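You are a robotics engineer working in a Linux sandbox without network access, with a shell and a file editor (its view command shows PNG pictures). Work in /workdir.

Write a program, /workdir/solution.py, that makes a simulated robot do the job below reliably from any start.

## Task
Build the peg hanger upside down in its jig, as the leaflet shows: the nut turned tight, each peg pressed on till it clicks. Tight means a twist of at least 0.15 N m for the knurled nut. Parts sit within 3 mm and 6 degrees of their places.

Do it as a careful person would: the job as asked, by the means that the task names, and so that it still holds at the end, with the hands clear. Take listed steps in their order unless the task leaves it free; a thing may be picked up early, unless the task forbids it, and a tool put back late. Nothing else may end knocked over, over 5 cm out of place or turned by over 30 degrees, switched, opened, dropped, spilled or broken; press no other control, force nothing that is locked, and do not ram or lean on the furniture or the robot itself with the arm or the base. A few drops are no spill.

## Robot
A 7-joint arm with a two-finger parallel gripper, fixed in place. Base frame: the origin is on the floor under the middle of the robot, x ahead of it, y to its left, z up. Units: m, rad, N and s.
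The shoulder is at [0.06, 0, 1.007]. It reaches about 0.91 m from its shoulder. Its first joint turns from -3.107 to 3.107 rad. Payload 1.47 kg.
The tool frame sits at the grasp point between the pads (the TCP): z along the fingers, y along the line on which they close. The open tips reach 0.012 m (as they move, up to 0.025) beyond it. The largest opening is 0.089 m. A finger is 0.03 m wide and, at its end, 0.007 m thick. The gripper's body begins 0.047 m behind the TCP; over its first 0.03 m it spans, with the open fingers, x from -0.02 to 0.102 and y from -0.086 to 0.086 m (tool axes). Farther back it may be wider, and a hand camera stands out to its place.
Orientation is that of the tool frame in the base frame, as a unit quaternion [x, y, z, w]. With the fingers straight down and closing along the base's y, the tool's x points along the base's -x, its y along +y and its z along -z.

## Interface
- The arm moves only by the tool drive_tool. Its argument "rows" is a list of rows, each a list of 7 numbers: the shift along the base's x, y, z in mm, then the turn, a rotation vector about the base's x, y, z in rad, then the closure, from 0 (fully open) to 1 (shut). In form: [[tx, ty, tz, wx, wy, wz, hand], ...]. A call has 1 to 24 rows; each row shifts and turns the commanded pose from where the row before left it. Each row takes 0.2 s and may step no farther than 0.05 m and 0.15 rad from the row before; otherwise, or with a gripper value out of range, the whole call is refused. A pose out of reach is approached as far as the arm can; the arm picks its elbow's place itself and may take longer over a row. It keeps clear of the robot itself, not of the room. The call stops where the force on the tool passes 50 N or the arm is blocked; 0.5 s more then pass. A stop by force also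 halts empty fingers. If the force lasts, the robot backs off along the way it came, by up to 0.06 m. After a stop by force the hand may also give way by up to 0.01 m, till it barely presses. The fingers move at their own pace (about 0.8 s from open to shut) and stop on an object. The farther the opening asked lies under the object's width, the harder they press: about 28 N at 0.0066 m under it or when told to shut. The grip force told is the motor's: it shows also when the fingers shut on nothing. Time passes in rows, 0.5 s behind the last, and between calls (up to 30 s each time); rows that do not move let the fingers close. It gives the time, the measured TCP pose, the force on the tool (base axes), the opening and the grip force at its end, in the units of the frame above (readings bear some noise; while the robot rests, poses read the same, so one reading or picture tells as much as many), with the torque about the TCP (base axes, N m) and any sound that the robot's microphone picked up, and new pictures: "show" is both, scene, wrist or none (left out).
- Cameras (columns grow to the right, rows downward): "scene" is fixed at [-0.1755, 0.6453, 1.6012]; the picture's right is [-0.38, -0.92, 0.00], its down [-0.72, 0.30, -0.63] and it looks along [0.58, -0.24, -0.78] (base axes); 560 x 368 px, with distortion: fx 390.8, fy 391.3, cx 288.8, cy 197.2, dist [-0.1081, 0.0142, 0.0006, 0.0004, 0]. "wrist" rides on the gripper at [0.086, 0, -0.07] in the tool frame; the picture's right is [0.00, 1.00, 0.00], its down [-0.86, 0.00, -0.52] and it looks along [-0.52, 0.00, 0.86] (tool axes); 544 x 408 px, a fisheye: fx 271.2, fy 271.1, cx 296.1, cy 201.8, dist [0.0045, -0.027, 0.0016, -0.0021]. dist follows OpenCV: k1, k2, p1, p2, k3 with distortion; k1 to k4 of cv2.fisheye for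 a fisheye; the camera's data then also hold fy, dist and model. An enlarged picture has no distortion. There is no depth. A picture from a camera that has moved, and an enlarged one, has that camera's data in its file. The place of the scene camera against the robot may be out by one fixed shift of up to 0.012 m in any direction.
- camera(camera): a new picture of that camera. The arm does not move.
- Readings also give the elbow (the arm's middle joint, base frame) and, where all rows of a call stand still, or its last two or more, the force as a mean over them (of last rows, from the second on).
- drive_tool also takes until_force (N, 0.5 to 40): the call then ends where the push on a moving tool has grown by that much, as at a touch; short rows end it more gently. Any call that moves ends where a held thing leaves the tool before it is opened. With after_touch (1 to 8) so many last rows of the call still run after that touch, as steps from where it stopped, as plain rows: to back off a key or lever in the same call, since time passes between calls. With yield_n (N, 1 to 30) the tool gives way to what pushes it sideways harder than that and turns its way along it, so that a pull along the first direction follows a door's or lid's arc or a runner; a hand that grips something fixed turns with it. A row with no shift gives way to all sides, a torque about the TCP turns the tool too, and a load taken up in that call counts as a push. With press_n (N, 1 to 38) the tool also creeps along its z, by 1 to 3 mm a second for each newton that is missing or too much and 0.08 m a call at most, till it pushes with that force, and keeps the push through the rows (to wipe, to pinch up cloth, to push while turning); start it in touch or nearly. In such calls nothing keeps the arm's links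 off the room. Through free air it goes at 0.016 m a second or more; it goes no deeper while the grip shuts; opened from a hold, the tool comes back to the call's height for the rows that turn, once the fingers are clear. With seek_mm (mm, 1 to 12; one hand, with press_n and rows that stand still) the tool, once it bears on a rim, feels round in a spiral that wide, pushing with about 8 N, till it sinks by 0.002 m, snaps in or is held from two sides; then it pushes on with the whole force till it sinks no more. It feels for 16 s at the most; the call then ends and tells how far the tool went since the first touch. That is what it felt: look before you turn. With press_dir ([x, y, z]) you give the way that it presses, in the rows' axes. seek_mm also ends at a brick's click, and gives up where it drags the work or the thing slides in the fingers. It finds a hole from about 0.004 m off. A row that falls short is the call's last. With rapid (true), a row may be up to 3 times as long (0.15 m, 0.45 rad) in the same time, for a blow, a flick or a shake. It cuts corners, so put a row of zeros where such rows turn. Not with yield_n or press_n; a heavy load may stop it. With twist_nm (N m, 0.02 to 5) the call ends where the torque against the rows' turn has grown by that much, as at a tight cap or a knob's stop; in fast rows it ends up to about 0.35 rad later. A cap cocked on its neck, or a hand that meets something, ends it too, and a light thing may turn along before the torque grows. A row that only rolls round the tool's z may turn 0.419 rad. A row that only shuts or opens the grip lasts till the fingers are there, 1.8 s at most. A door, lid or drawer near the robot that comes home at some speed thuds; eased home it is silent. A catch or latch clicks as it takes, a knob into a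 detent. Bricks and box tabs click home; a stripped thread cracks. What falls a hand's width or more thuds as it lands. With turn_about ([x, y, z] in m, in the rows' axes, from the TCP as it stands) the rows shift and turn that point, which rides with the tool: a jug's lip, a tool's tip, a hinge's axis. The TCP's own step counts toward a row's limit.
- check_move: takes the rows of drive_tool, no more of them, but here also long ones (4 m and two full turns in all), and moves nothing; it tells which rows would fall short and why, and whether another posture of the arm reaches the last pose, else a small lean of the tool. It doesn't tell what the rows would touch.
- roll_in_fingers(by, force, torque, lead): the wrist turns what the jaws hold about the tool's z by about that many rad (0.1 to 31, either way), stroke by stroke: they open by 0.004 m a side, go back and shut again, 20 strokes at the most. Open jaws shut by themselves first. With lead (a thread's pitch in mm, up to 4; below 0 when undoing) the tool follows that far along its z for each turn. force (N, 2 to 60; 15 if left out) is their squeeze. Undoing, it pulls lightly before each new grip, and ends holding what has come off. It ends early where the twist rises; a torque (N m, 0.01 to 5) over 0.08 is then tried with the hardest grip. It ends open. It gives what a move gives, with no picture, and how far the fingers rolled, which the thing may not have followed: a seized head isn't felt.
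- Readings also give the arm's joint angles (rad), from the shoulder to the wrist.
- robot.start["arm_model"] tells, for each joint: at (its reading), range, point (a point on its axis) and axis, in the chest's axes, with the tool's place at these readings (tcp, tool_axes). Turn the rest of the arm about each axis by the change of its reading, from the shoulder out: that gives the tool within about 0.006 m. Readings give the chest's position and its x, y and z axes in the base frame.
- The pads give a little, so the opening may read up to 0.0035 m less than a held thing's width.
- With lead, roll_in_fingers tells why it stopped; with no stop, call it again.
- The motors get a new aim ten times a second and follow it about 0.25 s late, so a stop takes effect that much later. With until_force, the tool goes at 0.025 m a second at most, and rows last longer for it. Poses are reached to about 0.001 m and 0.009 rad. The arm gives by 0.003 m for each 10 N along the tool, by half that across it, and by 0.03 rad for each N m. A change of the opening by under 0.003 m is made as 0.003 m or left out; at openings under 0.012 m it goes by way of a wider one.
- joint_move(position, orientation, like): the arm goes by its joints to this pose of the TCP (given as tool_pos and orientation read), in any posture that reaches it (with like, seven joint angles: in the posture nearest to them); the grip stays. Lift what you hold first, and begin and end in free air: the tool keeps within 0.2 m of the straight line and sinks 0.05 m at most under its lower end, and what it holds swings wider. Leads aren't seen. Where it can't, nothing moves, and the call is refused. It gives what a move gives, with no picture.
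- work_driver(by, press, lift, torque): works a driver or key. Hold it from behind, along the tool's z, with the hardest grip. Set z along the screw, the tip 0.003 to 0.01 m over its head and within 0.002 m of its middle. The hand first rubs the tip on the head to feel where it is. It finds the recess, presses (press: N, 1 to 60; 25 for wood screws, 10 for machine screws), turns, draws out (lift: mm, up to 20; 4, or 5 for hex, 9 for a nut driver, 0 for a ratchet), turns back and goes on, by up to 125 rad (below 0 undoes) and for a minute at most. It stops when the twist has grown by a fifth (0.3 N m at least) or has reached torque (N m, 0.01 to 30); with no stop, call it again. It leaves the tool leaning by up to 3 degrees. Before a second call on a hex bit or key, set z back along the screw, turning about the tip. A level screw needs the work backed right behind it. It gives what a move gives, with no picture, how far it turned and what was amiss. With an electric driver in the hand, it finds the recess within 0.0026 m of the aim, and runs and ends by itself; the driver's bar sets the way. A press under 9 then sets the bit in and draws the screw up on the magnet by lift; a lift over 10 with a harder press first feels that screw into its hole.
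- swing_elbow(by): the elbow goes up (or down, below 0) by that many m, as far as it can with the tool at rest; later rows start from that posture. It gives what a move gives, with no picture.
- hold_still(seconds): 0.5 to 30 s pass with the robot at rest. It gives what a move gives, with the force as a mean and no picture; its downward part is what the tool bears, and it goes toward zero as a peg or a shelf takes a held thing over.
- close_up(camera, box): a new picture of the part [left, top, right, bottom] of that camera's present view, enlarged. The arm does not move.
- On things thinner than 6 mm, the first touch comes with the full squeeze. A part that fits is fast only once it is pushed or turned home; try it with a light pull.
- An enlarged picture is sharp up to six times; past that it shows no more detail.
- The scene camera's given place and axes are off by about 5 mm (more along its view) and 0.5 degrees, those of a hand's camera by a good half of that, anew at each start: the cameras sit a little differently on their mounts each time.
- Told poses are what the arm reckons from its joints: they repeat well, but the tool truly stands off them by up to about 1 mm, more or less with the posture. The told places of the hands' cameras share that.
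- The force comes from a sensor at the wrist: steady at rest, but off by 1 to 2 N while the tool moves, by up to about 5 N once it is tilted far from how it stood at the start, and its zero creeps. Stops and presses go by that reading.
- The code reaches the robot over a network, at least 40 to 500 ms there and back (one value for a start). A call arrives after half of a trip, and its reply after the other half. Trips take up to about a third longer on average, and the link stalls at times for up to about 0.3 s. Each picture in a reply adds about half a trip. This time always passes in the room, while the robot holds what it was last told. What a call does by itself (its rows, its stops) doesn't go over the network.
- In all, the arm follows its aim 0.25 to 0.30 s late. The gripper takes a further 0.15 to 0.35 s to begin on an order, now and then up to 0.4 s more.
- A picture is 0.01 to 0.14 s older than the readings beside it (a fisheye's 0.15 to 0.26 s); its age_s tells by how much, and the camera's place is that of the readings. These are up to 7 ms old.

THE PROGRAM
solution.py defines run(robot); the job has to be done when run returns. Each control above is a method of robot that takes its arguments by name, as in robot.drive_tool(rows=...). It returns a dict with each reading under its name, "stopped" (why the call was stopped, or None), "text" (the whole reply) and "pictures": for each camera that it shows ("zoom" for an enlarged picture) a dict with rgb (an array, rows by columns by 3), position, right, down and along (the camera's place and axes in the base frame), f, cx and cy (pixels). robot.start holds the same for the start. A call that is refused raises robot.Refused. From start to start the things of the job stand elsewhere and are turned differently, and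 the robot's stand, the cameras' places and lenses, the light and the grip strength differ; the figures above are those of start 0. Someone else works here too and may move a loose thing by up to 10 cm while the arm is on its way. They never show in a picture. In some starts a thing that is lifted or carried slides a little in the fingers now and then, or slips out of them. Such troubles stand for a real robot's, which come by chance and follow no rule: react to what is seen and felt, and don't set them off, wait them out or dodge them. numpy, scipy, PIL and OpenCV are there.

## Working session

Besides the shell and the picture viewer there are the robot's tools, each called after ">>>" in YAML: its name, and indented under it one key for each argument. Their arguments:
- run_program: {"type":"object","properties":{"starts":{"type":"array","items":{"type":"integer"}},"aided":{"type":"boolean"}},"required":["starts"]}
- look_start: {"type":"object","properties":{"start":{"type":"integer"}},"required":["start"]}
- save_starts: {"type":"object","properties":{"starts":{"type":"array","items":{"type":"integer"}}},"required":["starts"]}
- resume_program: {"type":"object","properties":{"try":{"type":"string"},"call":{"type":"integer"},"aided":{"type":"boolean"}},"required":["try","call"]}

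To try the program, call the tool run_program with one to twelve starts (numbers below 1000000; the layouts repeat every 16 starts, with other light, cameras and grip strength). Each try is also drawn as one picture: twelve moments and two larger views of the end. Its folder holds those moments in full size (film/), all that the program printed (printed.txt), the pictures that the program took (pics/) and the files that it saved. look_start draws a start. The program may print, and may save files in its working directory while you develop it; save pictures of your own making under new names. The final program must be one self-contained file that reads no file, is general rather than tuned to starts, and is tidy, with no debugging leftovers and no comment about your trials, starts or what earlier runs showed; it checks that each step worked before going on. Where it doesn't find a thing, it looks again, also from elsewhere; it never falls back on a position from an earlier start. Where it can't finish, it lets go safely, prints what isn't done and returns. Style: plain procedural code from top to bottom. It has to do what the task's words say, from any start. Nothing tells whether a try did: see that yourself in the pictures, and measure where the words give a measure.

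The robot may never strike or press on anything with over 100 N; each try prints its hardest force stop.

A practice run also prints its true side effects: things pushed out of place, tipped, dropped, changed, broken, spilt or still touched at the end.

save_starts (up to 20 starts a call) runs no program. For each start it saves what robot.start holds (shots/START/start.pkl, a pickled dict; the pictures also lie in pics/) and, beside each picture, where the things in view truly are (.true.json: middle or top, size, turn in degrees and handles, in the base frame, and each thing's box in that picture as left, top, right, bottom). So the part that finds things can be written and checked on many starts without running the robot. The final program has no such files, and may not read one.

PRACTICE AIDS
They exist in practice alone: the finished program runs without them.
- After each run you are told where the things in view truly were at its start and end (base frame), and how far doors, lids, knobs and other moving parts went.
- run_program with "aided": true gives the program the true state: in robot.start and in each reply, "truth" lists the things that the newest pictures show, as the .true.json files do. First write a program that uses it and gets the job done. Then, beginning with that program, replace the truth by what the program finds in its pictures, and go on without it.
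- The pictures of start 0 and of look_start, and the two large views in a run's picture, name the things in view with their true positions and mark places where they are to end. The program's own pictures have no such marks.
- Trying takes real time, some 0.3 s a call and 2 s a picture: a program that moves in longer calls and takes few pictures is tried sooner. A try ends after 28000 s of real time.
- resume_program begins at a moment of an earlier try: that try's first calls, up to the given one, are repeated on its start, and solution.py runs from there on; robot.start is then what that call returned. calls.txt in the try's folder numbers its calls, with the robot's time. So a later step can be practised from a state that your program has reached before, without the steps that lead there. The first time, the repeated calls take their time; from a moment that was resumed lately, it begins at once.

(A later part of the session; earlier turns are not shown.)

```bash
cd /workdir; cat dev/p3_move.py
```

```text
# ---------------------------------------------------------------- moving

def note(reply):
    """Take in the readings of a reply."""
    S.tool = pose(1000 * np.array(reply['tool_pos']), Rotation.from_quat(reply['orientation']).as_rotvec())
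    S.opening = 1000 * reply['grip_width']
    S.swivel, S.roll = reply['joint angles'][2], -reply['joint angles'][6]
    S.clicked |= bool(re.search('heard:.*(snap|click)', reply['text']))
    S.force = np.array(reply['ft_force'])
    S.reply = reply  #DBG
    dbg_reply(reply)  #DBG
    return reply['stopped']


def rows_between(start, goal, heading, step):
    """Rows from one hand pose to another, the way round that the last joint allows."""
    lean, (new_heading, new_lean) = hand_angles(start)[1], hand_angles(goal)
    turn = wrap(new_heading - heading)
    twist = heading + turn - bearing(goal[:3, 3])
    if abs(twist) > np.pi + (0.3 if abs(turn) < 0.4 else 0):
        turn -= np.sign(twist) * 2 * np.pi
    shift = goal[:3, 3] - start[:3, 3]
    count = int(max(norm(shift) / step, (abs(turn) + norm(new_lean - lean)) / 0.14)) + 1
    path = [hand_pose((0, 0, 0), heading + s * turn, lean + s * (new_lean - lean))[:3, :3]
            for s in np.linspace(0, 1, count + 1)]
    rows = [[*shift / count, *Rotation.from_matrix(b @ a.T).as_rotvec()] for a, b in zip(path, path[1:])]
    return rows, heading + turn


def drive(rows, **how):
    """Run rows with the present grip. Gives the reason if they were stopped."""
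    for first in range(0, len(rows), 24):
        batch = [[float(v) for v in (*row, S.closure)] for row in rows[first:first + 24]]
        stopped = note(S.robot.drive_tool(rows=batch, **how))
        if S.held is not None and (S.opening < 3 or 'left the tool' in str(stopped)):
            S.aim, S.doubt, S.held = S.tool, (S.tool @ S.held)[:3, 3], None
            raise Setback(f'the {S.kind} slipped out of the fingers')
        if stopped:
            return stopped
    return None


def move(*goals, step=45.0):
    """Drive the hand through poses in free air."""
    heading = bearing(S.aim[:3, 3]) + S.roll
    heading += wrap(hand_angles(S.aim)[0] - heading)
    rows = []
    for start, goal in zip((S.aim, *goals), goals):
        more, heading = rows_between(start, goal, heading, step)
        rows += more
    if norm(rows[-1][:3]) > 4 or norm(rows[-1][3:]) > 0.02:
        rows.append(REST)
    stopped = drive(rows)
    if not stopped and norm((S.tool - goals[-1])[:3, 3]) > 2.5:
        stopped = drive([REST] * 4)
    miss = S.tool[:3, 3] - goals[-1][:3, 3]
    S.aim = S.tool if stopped or norm(miss) > 2.5 else pose(0.25 * miss) @ goals[-1]
    if norm(miss) > 2.5: dbg('   MISS', miss, stopped)  #DBG
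    if stopped or norm(miss) > 8:
        raise Setback(f'the arm did not get there ({stopped})')


def feel(shift, force, step):
    """Shift the hand until it meets a force. Gives whether it did."""
    shift = np.asarray(shift, float)
    count = min(24, int(norm(shift) / step) + 1)
    stopped = drive([[*shift / count, 0, 0, 0]] * count, until_force=force)
    if stopped:
        shift = shift * (shift @ (S.tool - S.aim)[:3, 3]) / (shift @ shift)
    S.aim = S.tool if stopped and 'measured' in stopped else pose(shift) @ S.aim
    return bool(stopped)


def nudge(shift):
    """Shift the hand's aim a little, whatever is in the way."""
    S.aim = S.tool if drive([[*shift, 0, 0, 0]]) else pose(shift) @ S.aim


def seek(force):
    """Feel round on a rim until the held part drops in."""
    drive([REST] * 3, press_n=force, seek_mm=3)
    S.aim = S.tool
    dbg('   SEEK', S.reply['text'].split('chest axes')[1][50:])  #DBG


def set_opening(opening):
    S.closure = float(np.clip(1 - opening / FULL_OPENING, 0, 1))
    drive([REST])


def overhead(hand):
    """A hand pose, raised if need be until the hand and its load pass over everything on the board."""
    hang = TIP + 3
    if S.held is not None:
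        hang = max(hang, apply(S.held, S.kit[S.kind].points)[:, 2].max())
    return pulled_in(raised(hand, max(0, S.skyline + hang + 16 - hand[2, 3])))


def travel(goal, opening=None):
    """Go up, across, and down to the goal."""
    if opening is not None:
        S.closure = 1 - opening / FULL_OPENING
    move(*[overhead(T) for T in (S.aim, goal) if overhead(T)[2, 3] > T[2, 3] + 1], goal)


def line_up(goal):
    """Go to a pose and trim it until the held part stands plumb over its place."""
    trim = np.zeros(3)
    for _ in range(3):
        move(pose(trim) @ goal)
        miss = ((goal - S.tool) @ S.held)[:3, 3] * (1, 1, 0)
        dbg('   line_up miss', miss)  #DBG
        if norm(miss) < 0.6:
            break
        trim += 0.55 * miss


def let_go(rise, wider=14):
    """Open a little and draw the fingers off what they held."""
    S.held = None
    set_opening(S.opening + wider)
    move(S.aim @ pose((0, 0, -rise)), step=15)


def pulled_in(hand):
    """A hand pose, brought nearer to the robot if it is out of reach."""
    for _ in range(60):
        if not within_reach(hand):
            hand = pose(-5 * along(bearing(hand[:3, 3]))) @ hand
    return hand
```

```bash
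cd /workdir; cat dev/p4_job.py
```

```text
# ---------------------------------------------------------------- finding the jig and the parts

def flange_in(view, guess):
    """Where the hook's flange lies, by the place and size of its white spot."""
    mask = (colour_mask(view, 'grey') > 0.5).astype(np.uint8)
    _, labels, stats, centres = cv2.connectedComponentsWithStats(mask)
    for T in sorted(candidates(view, 'hook', patch(guess[:3, 3], 130)), key=lambda T: norm((T - guess)[:3, 3])):
        u, v = pixels(view, T[:3, 3]).astype(int)
        spot = labels[np.clip(v, 0, len(labels) - 1), np.clip(u, 0, len(labels[0]) - 1)]
        ray = np.r_[(centres[spot] - view.centre) / view.f, 1]
        depth = 20.5 * view.f * np.sqrt(np.pi * abs(view.camera[2, :3] @ ray) / stats[spot, cv2.CC_STAT_AREA])
        place = apply(view.camera, depth * ray)
        if spot and abs(place[2] - guess[2, 3]) < 90:
            return level(place, yaw_of(guess))
    raise Setback('the hook is not to be seen')


def solve_mount(sightings):
    """The hook's pose and the wrist camera's true seat that best explain all sightings of the hook."""
    def unpack(x):
        return S.hook @ level(x[:3], x[3] / 100), pose(LENS + x[4:7], x[7:] / 100) @ pose(-LENS)

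    def misfit(x):
        hook, mount = unpack(x)
        parts = [w * (apply(inv(view.tool @ mount @ view.told) @ hook, points) * planes).sum(1)
                 for view, points, planes, w in sightings]
        return np.concatenate(parts + [x[4:7] / 30, x[7:] / 5])

    S.hook, S.mount = unpack(least_squares(misfit, np.zeros(10), loss='soft_l1', f_scale=0.3).x)


def find_jig():
    """Find the hook in its jig, and calibrate the wrist camera on it from several sides."""
    S.mount = np.eye(4)
    start = S.robot.camera(camera='scene') if S.tries else S.robot.start
    guess = raised(board_in_scene(start['pictures']['scene']), FLANGE_HEIGHT)
    out = bearing(guess[:3, 3])
    S.skyline = guess[2, 3] + 120
    travel(hand_pose(guess[:3, 3] + (0, 0, 230) - 50 * along(out), out + wrap(0.8 * S.tries, 3)), FULL_OPENING)
    S.hook = flange_in(photograph(guess[:3, 3], 150), guess)
    dbg('first hook', S.hook[:3, 3])  #DBG
    note(S.robot.swing_elbow(by=0.3))
    model, sightings = S.kit['hook'], []
    for twist, pitch, back, height in ((-0.6, 0, 60, 130), (-2.2, 0, 0, 100), (-0.8, 0.35, 0, 95),
                                       (0.6, -0.35, 30, 100), (2.0, 0, 40, 95)):
        heading = out + twist
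        place = S.hook[:3, 3] + (0, 0, height) - back * along(heading)
        move(hand_pose(place, heading, pitch * along(heading + np.pi / 2)))
        view = photograph(apply(S.hook, (0, 0, 15)), 48)
        T = S.hook
        if not sightings:
            spots = candidates(view, 'hook', patch(T[:3, 3], 30))
            T = level(spots[0][:3, 3], yaw_of(T)) if spots else T
        T, _ = snap(view, model, T, (), (8, 8, 0 if sightings else 8, 0, 0, 0), T)
        T, share = fit(view, 'hook', T, (5, 5, 10, 0.01, 0.01, 0.05), search=(2, 2, 3, 0, 0, 0))
        if share > 0.5:
            points, way = outline(view, model, T, ())
            planes, _, clear = match_edges(view, T, points, way, 0.6)
            sightings.append((view, points, planes, np.sqrt(clear * 30 / len(points))))
            solve_mount(sightings)
        elif not sightings:
            break
        dbg('hook', share, S.hook[:3, 3], np.degrees(yaw_of(S.hook)), 'mount', apply(S.mount, LENS) - LENS, Rotation.from_matrix(S.mount[:3, :3]).as_rotvec() * 100)  #DBG
    if len(sightings) < 4:
        raise Setback('the hook could not be measured')
    S.built = [('hook', S.hook), ('ring', S.hook)]
    S.skyline = S.hook[2, 3] + STEM_TOP + 8
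    S.board = raised(S.hook, -FLANGE_HEIGHT)
    if S.board[:3, 1] @ along(out) < 0:
        S.board = S.board @ level((0, 0, 0), np.pi)         # y points to the leaflet


def survey(place, twist=0.0, wanted=None):
    """Look down on the board round a place and bring the list of loose parts there up to date."""
    centre = np.r_[place[:2], S.board[2, 3]]
    out = bearing(centre)
    heading = out + wrap(yaw_of(S.board) + twist - out, np.pi)
    move(overhead(S.aim))
    travel(pulled_in(hand_pose(centre + (0, 0, 240) - 25 * along(heading), heading)), FULL_OPENING)
    if abs(S.swivel) > 0.6:
        note(S.robot.swing_elbow(by=0.3))
    view = photograph(centre, 185)
    found = [(kind, T) for kind in PARTS for T in detect(view, kind, centre, 170)]
    seen = [middle_of(*part) for part in found]
    S.loose = found + [part for part in S.loose
                       if not is_near(middle_of(*part), [centre], 130) and not is_near(middle_of(*part), seen, 15)]
    dbg('survey', [(f, *np.round(middle_of(f, T)[:2]).tolist(), round(np.degrees(yaw_of(T)))) for f, T in found])  #DBG
    S.doubt = None
    sure = [kind for kind, T in S.built + S.loose if not is_near(middle_of(kind, T), S.misses, 15)]
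    if wanted and sure.count(wanted) < PARTS[wanted]:
        find_stray(view, wanted, centre)


def find_stray(view, kind, centre):
    """Look from three sides at what may be a fallen part in a picture, and list the part if it is one."""
    for spot in sorted(stray_spots(view, kind), key=lambda spot: norm(spot - centre)):
        tries, views = is_near(spot, S.misses, 25), []
        if tries > 2:
            continue
        for heading in bearing(spot) + 0.4 * tries + np.array([-2.1, -0.2, 1.7]) * (-1 if S.roll > 0 else 1):
            travel(overhead(hand_pose(spot + (0, 0, 110) + 15 * along(heading), heading)))
            views.append(photograph(spot, 100 if kind == 'arm' else 70))
        T, share = stray_pose(views, kind, spot)
        dbg('   STRAY', kind, spot.round().tolist(), share, None if T is None else (apply(inv(S.board), middle_of(kind, T)), T[2, :3]))  #DBG
        if share > 0.62:
            S.loose.append((kind, T))
            return
        S.misses.append(spot)


def survey_board():
    for end in sorted(apply(S.board, [(-260, 0, 0), (260, 0, 0)]), key=lambda end: norm(end - S.tool[:3, 3])):
        survey(end)
    S.dowels = [T[:3, 3] for kind, T in S.loose if kind == 'peg']


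def find_loose(kind):
    """The pose of the loose part of a kind that is best taken next. Search if none is known."""
    def known():
        return [T for other, T in S.loose if other == kind]

    def misses(T):
        return is_near(middle_of(kind, T), S.misses, 15)

    def effort(T):
        chosen, _, room = plan_grip(kind, T)
        body = apply(inv(S.hook) @ T, S.kit[kind].on)
        on_jig = ((norm(body[:, :2], axis=1) < RING_RADII[1]) & (body[:, 2] > 0)).any()
        if SHORT and tilt_of(T) > 0.1 and room > -8: on_jig = True  #DBG
        return (1000 * misses(T) + 1500 * (not chosen.usual) - 3000 * on_jig + 100 * max(0, 2 - room)
                + norm(middle_of(kind, T) - SHOULDER))

    if S.doubt is not None:
        survey(S.doubt, wanted=kind)
    spots = [(260, 0), (-260, 0), (0, 0), (-420, -40), (-330, 150), (330, 150), (420, -40)]
    for twist, patience in ((0.0, 2), (1.2, 4)):
        for u, v in spots:
            if not any(misses(T) < patience for T in known()):
                survey(apply(S.board, (u, v, 0)), twist, kind)
    if not known():
        raise GiveUp(f'no loose {kind} is to be found')
    return min(known(), key=effort)


# ---------------------------------------------------------------- picking up and putting down

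def obstacles(but=None):
    """Points on the things that the hand must keep off."""
    leaflet = [(u, LEAFLET_FOOT + 0.5 * z, z)
               for u in np.linspace(-0.5, 0.5, 24) * LEAFLET_WIDTH for z in range(0, 240, 20)]
    things = S.built + [(kind, T) for kind, T in S.loose if T is not but]
    return np.vstack([apply(S.board, leaflet)] + [circle(2.5, 8, 6) + at for at in S.dowels]
                     + [apply(T, S.kit[kind].points[::12]) for kind, T in things])


def clearance(hand, opening, points):
    """How near the hand comes to any of the points on its way down to a pose."""
    x, y, z = apply(inv(hand), points).T
    y, edge = np.abs(y), opening / 2
    boxes = ((-15, 15, edge - 8, edge + 7, TIP), (-15, 15, 0, edge + 14, TIP - 11),
             (-20, 20, 0, edge + 28, TIP - 34), (-20, 102, 0, 86, -47), (-52, 102, 0, 86, -75))
    return np.min([np.maximum.reduce([x0 - x, x - x1, y0 - y, y - y1, z - z1]) for x0, x1, y0, y1, z1 in boxes])


def ground_gap(hand, opening):
    """How high the fingertips' lowest corner is over the ground."""
    corners = apply(hand, list(product((-15, 15), (-opening / 2 - 7, opening / 2 + 7), [TIP])))
    return (corners[:, 2] - ground(corners)).min()


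def roll_for(hand):
    return wrap(hand_angles(hand)[0] - bearing(hand[:3, 3]))


def twist_cost(hand):
    """How far the last joint has to turn for a hand pose, and how near its ends that takes it."""
    return abs(roll_for(hand) - S.roll) + 0.7 * abs(roll_for(hand))


def plan_grip(kind, T):
    """The grip to take a part with, the hand's pose and its room: clear of the neighbours, in reach, upright."""
    points, options = obstacles(T), []
    for order, option in enumerate(grips_on(kind)):
        tips = T @ option.tips
        place, axis = tips[:3, 3], along(bearing(tips[:3, 3]) - np.pi / 2)
        if kind != 'arm':
            axis = tips[:3, 1] * np.sign(axis @ tips[:3, 1])
        for lean in np.arange(0, 0.75, 0.03):
            hand = pose(place + (0, 0, 15 * np.sin(lean)), lean * axis) @ pose(-place) @ tips @ pose((0, 0, -TIP))
            if within_reach(hand):
                break
        sunk = max(0, 1 - ground_gap(hand, option.opening))
        hand = raised(hand, sunk)
        room, slant = clearance(hand, option.opening, points), norm(hand_angles(hand)[1])
        cost = twist_cost(hand) + 20 * slant + 1000 * (slant > 0.95) + max(0, 8 - room) + 8 * max(0, -room) + 2 * sunk
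        options.append((cost + (0 if option.usual else 25 + 0.2 * order), option, hand, room))
    return min(options, key=lambda option: option[0])[1:]


def grasp(kind, T, chosen=None):
    """Come down on a part from just above it and close the fingers on it."""
    chosen, hand = plan_grip(kind, T)[:2] if chosen is None else (chosen, T @ chosen.tips @ pose((0, 0, -TIP)))
    dbg('   grip', kind, 'room', clearance(hand, chosen.opening, obstacles(T)), 'lean', norm(hand_angles(hand)[1]), chosen.usual, chosen.width, chosen.tips[:3, 3])  #DBG
    if clearance(hand, chosen.opening, obstacles(T)) < -10:
        raise Setback(f'there is no room to grip the {kind}')
    depth = TIP + 6 - apply(inv(hand) @ T, S.kit[kind].points)[:, 2].min()
    while depth < 100 and clearance(hand @ pose((0, 0, -depth)), chosen.opening, obstacles(T)) < 1:
        depth += 10
    above = max(depth + 12, 0.8 * (S.aim - hand)[2, 3])
    S.closure = 1 - chosen.opening / FULL_OPENING
    move(hand @ pose((0, 0, -above)), hand @ pose((0, 0, -depth)))
    if feel((hand - S.aim)[:3, 3], 5, 4.5):
        short = norm((S.tool - hand)[:3, 3])
        move(raised(S.aim, 1.5))
        if short > 7:
            raise Setback(f'the fingers met something on the way to the {kind}')
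    set_opening(0)
    dbg('   gripped', S.opening, S.reply['grasp_force'], S.force)  #DBG
    if SHORT and not chosen.usual: dbg_trouble()  #DBG
    if not chosen.width - 5 < S.opening < chosen.width + 3:
        set_opening(chosen.opening)
        raise Setback(f'the fingers did not close on the {kind}')
    held = inv(S.tool) @ T
    pinch = held @ chosen.tips
    squared = pose(pinch[:3, 3] * (1, 0, 1), (np.arctan2(pinch[1, 2], pinch[2, 2]), 0, 0))      # by the pads
    S.kind, S.grip, S.held = kind, chosen, squared @ pose(-pinch[:3, 3]) @ held


def take(kind, old):
    """Look at a loose part from close by, and take it."""
    middle, (chosen, hand, _) = middle_of(kind, old), plan_grip(kind, old)
    S.loose = [part for part in S.loose if part[1] is not old]
    S.misses.append(middle)
    S.doubt = middle
    look = pulled_in(hand @ pose((-35, 0, -48)))
    while clearance(look, chosen.opening, obstacles()) < 5 and look[2, 3] < overhead(look)[2, 3]:
        look = raised(look, 20)
    travel(look, chosen.opening)
    view = photograph(middle, {'nut': 32, 'peg': 40, 'arm': 62}.get(kind, 54))
    near = things_near(middle, 75)
    if tilt_of(old) < 0.04:
        T, share = standing_fit(view, kind, old, near)
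        share *= shows_colour(view, kind, T) > 0.4
    else:
        T, share = fit(view, kind, old, (2, 2, 0.5, 0.02, 0.02, 0.05), near, (3, 3, 0, 0, 0, 0.08), level(middle))
    dbg('   close look', kind, share, shows_colour(view, kind, T), change(old, T))  #DBG
    if share < 0.62:
        raise Setback(f'the {kind} is not where it was')
    grasp(kind, T)
    S.misses.pop()
    S.doubt = None


def strain(hand):
    """How hard a hand pose is on the arm: turned far, stretched out, or leaning other than sideways."""
    inline = hand[:3, 2] @ along(bearing(hand[:3, 3]))
    return (2 * twist_cost(hand) + 60 * max(0, abs(roll_for(hand)) - 2) + 250 * inline ** 2
            + 0.35 * max(0, stretch(hand @ pose((0, 0, -60))) - 540))


def resting_pose():
    """How to let go of the held part on level ground: as near to upright as the hand can lean."""
    rest = min(rests_of(S.kind), key=lambda rest: max(norm(hand_angles(rest @ inv(S.held))[1]), 0.9))
    return raised(rest, -apply(rest, S.kit[S.kind].points)[:, 2].min())


def free_place(*holds):
    """The pose on the board that leaves the most room for the held part and for each of these holds on it."""
    frame = [(u, v) for u in np.linspace(-1, 1, 40) for v in (-1, 1)]
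    frame = np.vstack([frame, np.fliplr(frame)]) * (np.array(BOARD_SIZE[:2]) / 2 + 40)
    beyond = [apply(S.board, np.c_[frame, np.full(len(frame), z)]) for z in (0, 40, 80)]    # things may stand there
    points, rest = np.vstack([obstacles(), *beyond, *S.misses]), resting_pose()
    rim = S.kit[S.kind].points[::len(S.kit[S.kind].points) // 24]

    def merit(T):
        hands = [T @ inv(held) for held in holds]
        room = min(norm(apply(T, rim)[:, None, :2] - points[:, :2], axis=2).min(),
                   *(clearance(hand, 50, points) for hand in hands), 30)
        return room - 10 * max(0, 14 - room) - sum(map(strain, hands))

    centred = pose(-middle_of(S.kind, rest) * (1, 1, 0)) @ rest
    spots = product((-290, -255, -220, 220, 255, 290), range(-100, 81, 30), np.arange(0, 6.2, np.pi / 8))
    return max((S.board @ level((u, v, 0), yaw) @ centred for u, v, yaw in spots), key=merit)


def put_aside(*next_holds):
    """Set the held part down on a free spot of the board. Gives its pose there."""
    T = free_place(S.held, *next_holds)
    travel(raised(T @ inv(S.held), 30))
    feel((0, 0, -45), 4, 2)
    dbg('   put aside', S.kind, apply(inv(S.board), T[:3, 3]), change(T, S.tool @ S.held), 'tilt', tilt_of(T), 'gap', ground_gap(S.tool, S.opening), 'hand', hand_angles(S.tool), S.reply['joint angles'], S.force)  #DBG
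    if SHORT: dbg_trouble()  #DBG
    S.doubt = middle_of(S.kind, T)
    let_go(48, 7)
    return T


def retake_aslant():
    """Lay the held peg flat and take it again aslant, so that leaning the other way will stand it up."""
    tips = inv(resting_pose()) @ hand_pose((44, 0, 2.3), np.pi, (0, 0.96, 0)) @ pose((15, 0, 0))
    aslant = grip(tips, S.grip.width)
    T = put_aside(pose((0, 0, TIP)) @ inv(tips))
    S.misses.append(middle_of('peg', T))
    travel(T @ tips @ pose((0, 0, -TIP - 60)), aslant.opening)
    dbg('   slant', S.reply['joint angles'])  #DBG
    grasp('peg', T, aslant)
    S.misses.pop()


def pick(kind):
    """Have a part of a kind in the fingers, upright and by its usual grip."""
    for _ in range(5):
        if S.held is None:
            take(kind, find_loose(kind))
        if S.grip.usual and (kind != 'peg' or S.held[2, 2] < -0.92):
            return
        if kind == 'peg' and tilt_of(resting_pose()) > 1:
            retake_aslant()
        put_aside()
    raise Setback(f'the {kind} does not stay upright')


def measure_hold(view):
    """Measure how the part lies in the fingers: it may have sagged, swung, or slid in some other way."""
    def slid(sag, swing):
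        start = pads @ pose(turn=(0, swing, 0)) @ pose((0, 0, sag)) @ inv(pads) @ guess
        return fit(view, S.kind, start, (5, 0.5, 5, 0.01, 0.1, 0.05), (), (8, 0, 10, 0, 0.2, 0), pads)

    guess, pads = view.tool @ S.held, view.tool @ pose((0, 0, TIP - 8))
    T, share = surest(fit(view, S.kind, guess, (0.5, 0.5, 3, 0.01, 0.03, 0.02), (), search, pads)
                      for search in (None, (0, 0, 10, 0, 0, 0)))
    starts = product((0, 14, 28), (0, -0.35, 0.35)) if share < 0.72 else [(0, 0)]
    slid_T, slid_share = surest(slid(*start) for start in starts)
    dbg('   hold', share, change(pads, T @ inv(guess) @ pads), 'slid', slid_share, change(pads, slid_T @ inv(guess) @ pads), 'opening', S.opening)  #DBG
    if slid_share > share + 0.05:
        T, share = slid_T, slid_share
    if share < 0.66:
        raise Setback(f'the {S.kind} cannot be made out in the fingers')
    slip = offset(inv(pads) @ T @ inv(guess) @ pads)
    S.held = inv(view.tool) @ squared_up(view, S.kind, T)
    if norm(slip[:3]) > 12 or norm(slip[3:]) > 0.25:
        S.grip = grip(S.grip.tips, S.grip.width)
        raise Setback(f'the {S.kind} has slid too far in the fingers')


def change(a, b):  #DBG
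    return offset(inv(a) @ b) * (1, 1, 1, 57.3, 57.3, 57.3)  #DBG


def hand_for(seat):
    """The hand pose that puts the held part at a seat, or at one that is alike and suits the arm better."""
    hands = [seat @ level((0, 0, 0), yaw) @ inv(S.held) for yaw in np.arange(0, 6.2, S.kit[S.kind].period)]
    return min(hands, key=lambda hand: twist_cost(hand) - 10 * within_reach(hand @ pose((-35, 0, -25))))


def gap_to(seat):
    return (S.tool @ S.held - seat)[2, 3]


def built(*kinds):
    return [(S.kit[kind], T) for kind, T in S.built if kind in kinds]


def in_hand():
    return [(S.kit[S.kind], S.tool @ S.held)]


def set_down(seat, lead_in, force):
    """Lower the held part onto its seat, which it begins to meet `lead_in` mm above."""
    line_up(raised(hand_for(seat), lead_in + 2.5))
    feel((0, 0, -gap_to(seat) - 4), force, 1.5)
    dbg('   set_down gap', gap_to(seat), 'lateral', (S.tool @ S.held - seat)[:2, 3], 'force', S.force, S.reply['stopped'])  #DBG
    if gap_to(seat) > 4:
        seek(8)
        feel((0, 0, -max(gap_to(seat), 0) - 4), force, 1.5)
        dbg('   after seek gap', gap_to(seat), 'lateral', (S.tool @ S.held - seat)[:2, 3], 'force', S.force, S.reply['stopped'])  #DBG
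    if gap_to(seat) > 4:
        move(raised(S.aim, lead_in + 8 - gap_to(seat)), step=5)
        raise Setback(f'the {S.kind} did not go down')


def look_at(kind, seat):
    """Where a part that was just let go lies, at or near its seat."""
    searches = (None, (3, 3, 0, 0, 0, 0.14), (2, 2, 10, 0, 0.12, 0), (1, 1, 10, 0, 0, 0.2))
    for _ in range(3):
        view = photograph(apply(seat, S.kit[kind].middle * (0.7, 1, 1)), 55)
        T, share = surest(fit(view, kind, seat, (2, 2, 4, 0.05, 0.08, 0.1), built('hub', 'arm'), search, seat)
                          for search in searches)
        dbg('   placed', kind, share, change(seat, T))  #DBG
        if share > 0.6:
            return T
        move(pulled_in(raised(S.aim @ pose((-25, 0, 0)), 20)))
    S.doubt = seat[:3, 3]
    raise Setback(f'the {kind} is not to be seen at its place')


def leave(seat, lead_in):
    """Let go of the part and see that it sits at its seat. If it does not, take it up again."""
    kind = S.kind
    let_go(32)
    T = look_at(kind, seat)
    ends = apply(T, S.kit[kind].on) - apply(seat, S.kit[kind].on)
    if np.abs(ends[:, 2]).max() > 3.5 or norm((T - seat)[:2, 3]) > 3.5:
        grasp(kind, T)
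        move(raised(S.aim, lead_in + 8), step=5)
        raise Setback(f'the {kind} did not sit right')
    S.built.append((kind, T))
    return T


# ---------------------------------------------------------------- the steps of the leaflet

def fit_hub():
    pick('hub')
    travel(raised(hand_for(S.hook), STEM_TOP + 14))
    measure_hold(photograph(apply(S.tool @ S.held, (0, 0, 10)), 50))
    set_down(S.hook, STEM_TOP, 7)
    T = leave(S.hook, STEM_TOP)
    S.hub = level((*T[:2, 3], S.hook[2, 3]), yaw_of(T))


def arm_seat(slot):
    """Slots are counted round the hub from the one that points most nearly at the robot."""
    first = round(wrap(bearing(S.hook[:3, 3]) + np.pi - yaw_of(S.hook)) / (np.pi / 4))
    return S.hub @ level((0, 0, HUB_FLOOR), (first + slot) * np.pi / 4) @ level((PIN_RADIUS, 0, 0), ARM_SWEEP)


def fit_arm(slot):
    pick('arm')
    travel(raised(hand_for(arm_seat(slot)), 25 + 3 * S.tries))
    view = photograph(apply(arm_seat(slot), (-10, 0, 15)), 50)
    measure_hold(view)
    hub, share = fit(view, 'hub', S.hub, (1, 1, 0.5, 0.002, 0.002, 0.05), built('arm') + in_hand(),
                     (2 + S.tries, 2 + S.tries, 0, 0, 0, 0.12))
    dbg('   hub', share, change(S.hub, hub))  #DBG
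    if share < 0.6:
        raise Setback('the slot cannot be made out')
    S.hub = level((*hub[:2, 3], S.hook[2, 3]), yaw_of(hub))
    set_down(arm_seat(slot), 12, 5)
    T = leave(arm_seat(slot), 12)
    S.arms[slot] = level((*T[:2, 3], S.hook[2, 3] + HUB_FLOOR), yaw_of(T))


def fit_disc():
    pick('disc')
    seat = raised(S.hub, HUB_FLOOR + ARM_HEIGHT)
    travel(raised(hand_for(seat), 42))
    measure_hold(photograph(apply(S.tool @ S.held, (0, 0, 5)), 50))
    set_down(seat, 17, 7)
    S.disc = leave(seat, 17)


def start_nut():
    """Set the nut on the stem's tip. Gives the seat that it is to be turned down to."""
    pick('nut')
    travel(raised(hand_for(S.hub), STEM_TOP + 14 + 3 * S.tries))
    view = photograph(apply(S.hub, (0, 0, STEM_TOP - 5)), 50)
    measure_hold(view)
    disc, share = fit(view, 'disc', S.disc, (1, 1, 0.3, 0.002, 0.002, 0.001), in_hand(), (2, 2, 0, 0, 0, 0))
    dbg('   disc', share, change(S.disc, disc), change(S.hook, disc))  #DBG
    tip = level((*(disc if share > 0.6 else S.hook)[:2, 3], S.hook[2, 3] + STEM_TOP))
    line_up(raised(hand_for(tip), 2.5))
    touched = feel((0, 0, -10), 5, 1)
    dbg('   nut touch', change(tip, S.tool @ S.held), S.force, touched)  #DBG
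    if not touched:
        raise Setback('the nut did not meet the stem')
    return raised(tip, NUT_SEAT - STEM_TOP)


def turn_nut(way):
    """Turn the nut on (1) or off (-1) until the turning stops. Gives the reason."""
    for _ in range(4):
        stopped = note(S.robot.roll_in_fingers(by=31 * way, force=20, torque=NUT_TORQUE if way > 0 else 0.5,
                                               lead=THREAD_PITCH * way))
        S.aim, S.closure = S.tool, 1 - S.grip.opening / FULL_OPENING
        dbg('   rolled', S.reply['text'].split('chest axes')[1][50:], S.tool[:3, 3], S.roll)  #DBG
        if stopped:
            break
    return str(stopped)


def fit_nut():
    seat = start_nut()
    for _ in range(3):
        S.held = None
        tight = 'torque asked' in turn_nut(1)
        move(raised(S.aim, 35), step=15)
        T = look_at('nut', seat)
        if tight and (T - seat)[2, 3] < 4:
            S.built.append(('nut', T))
            return
        grasp('nut', T)
        if tight:                                           # it binds before it is down
            held, S.held = S.held, None
            turn_nut(-1)
            S.held, S.closure = held, 1.0
            feel((0, 0, 18), 10, 2)
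            raise Setback('the nut went on askew')
    S.held = None
    set_opening(S.grip.opening)
    raise GiveUp('the nut does not get tight')


def peg_seat(slot):
    return level(apply(S.arms[slot], (ARM_LENGTH, 0, ARM_HEIGHT)), yaw_of(S.arms[slot]) - ARM_SWEEP)


def press_on(seat, limit):
    """Press the held peg onto its stud step by step, giving way to side forces. Gives whether it is fast."""
    S.clicked, unloaded = False, S.force
    down = -2.5 * (BEND * along(bearing(seat[:3, 3])) + (0, 0, 1))
    feel((0, 0, -gap_to(seat) + 3), 3, 1.2)
    for _ in range(22):
        push = S.force - unloaded
        dbg('   press', change(seat, S.tool @ S.held)[:3], push, (S.aim - S.tool)[:3, 3], S.clicked, S.reply['torque'])  #DBG
        if push[2] > (6 if S.clicked else limit) or gap_to(seat) < -4:
            break
        nudge(down + 0.35 * push * (1, 1, 0))
    nudge((S.tool - S.aim)[:3, 3])
    dbg('   unloaded', change(seat, S.tool @ S.held)[:3], S.force - unloaded, (S.aim - S.tool)[:3, 3], S.clicked)  #DBG
    return S.clicked or (gap_to(seat) < 2.5 and feel((0, 0, 5), 4, 0.5))


def fit_peg(slot):
    pick('peg')
    travel(raised(hand_for(peg_seat(slot)), 30) @ pose((-24 - 5 * S.tries, 0, 0)))
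    view = photograph(apply(S.tool @ S.held, (0, 0, 18)), 55)
    measure_hold(view)
    arm, share = fit(view, 'arm', S.arms[slot], (1, 1, 0.7, 0.002, 0.002, 0.05), built('peg', 'disc') + in_hand(),
                     (3 + 2 * S.tries, 3 + 2 * S.tries, 0, 0, 0, 0.14), S.hub)
    dbg('   stud', share, change(S.arms[slot] @ pose((ARM_LENGTH, 0, 0)), arm @ pose((ARM_LENGTH, 0, 0))))  #DBG
    if share < 0.7:
        raise Setback('the stud cannot be made out')
    S.arms[slot] = level(arm[:3, 3], yaw_of(arm))
    seat = peg_seat(slot)
    line_up(raised(hand_for(seat), 12))
    if not press_on(seat, 40 if S.tries else 34):
        move(raised(S.aim, 16), step=4)
        raise Setback('the peg did not click')
    S.built.append(('peg', seat))
    S.skyline = seat[2, 3] + 72
    let_go(48)
    T, share = fit(photograph(apply(seat, (0, 0, 30)), 45), 'peg', seat, (1, 1, 3, 0.03, 0.03, 0.1), search=(2, 2, 6, 0, 0, 0))  #DBG
    dbg('   peg', share, change(seat, T))  #DBG


def attempt(name, step, *args):
    """Do a step. After a setback try again, now and then with a fresh grip."""
    count = len(S.built)
    for tries in range(9):
        S.tries = tries
        dbg('==', name, S.tries)  #DBG
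        try:
            if tries in (3, 6) and S.held is not None:
                put_aside()
            step(*args)
            return
        except (Setback, S.robot.Refused) as setback:
            print(f'{name}: {setback}')
            dbg('!!', name, setback)  #DBG
            dbg_trouble()  #DBG
        if len(S.built) > count:                            # the part was in place by then
            return
    raise GiveUp(f'{name} went wrong again and again')


def stand_clear():
    """Put down what is still held and lift the hand off the work."""
    try:
        if S.held is not None:
            put_aside()
        move(pulled_in(raised(S.aim, 60)))
    except (Setback, S.robot.Refused) as setback:
        print(f'standing clear: {setback}')


def run(robot):
    S.robot, S.kit = robot, make_kit()
    S.loose, S.built = [], []                               # each part as its kind and its pose
    S.misses = []                                           # places where taking a part went wrong
    S.dowels, S.arms = [], {}
    S.held = None                                           # the held part's pose in the tool's frame
    S.doubt = None                                          # a place where things may not be as listed
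    S.closure, S.clicked = 0.0, False
    note(robot.start)
    S.aim = S.tool
    S.lens = inv(S.tool) @ camera_pose(robot.start['pictures']['wrist'])
    steps = [('finding the jig', find_jig), ('finding the parts', survey_board), ('hub', fit_hub)]
    steps += [(f'arm {slot + 1}', fit_arm, slot) for slot in range(8)]
    steps += [('clamp disc', fit_disc), ('nut', fit_nut)]
    steps += [(f'peg {slot + 1}', fit_peg, slot) for slot in (4, 3, 5, 2, 6, 1, 7, 0)]        # the farthest first
    if SHORT: steps = dbg_steps(steps)  #DBG
    try:
        while steps:
            attempt(*steps[0])
            del steps[0]
        print('The hanger is built.')
    except GiveUp as reason:
        print(f'Stopped, as {reason}. Not done: {", ".join(step[0] for step in steps)}.')
    stand_clear()
```

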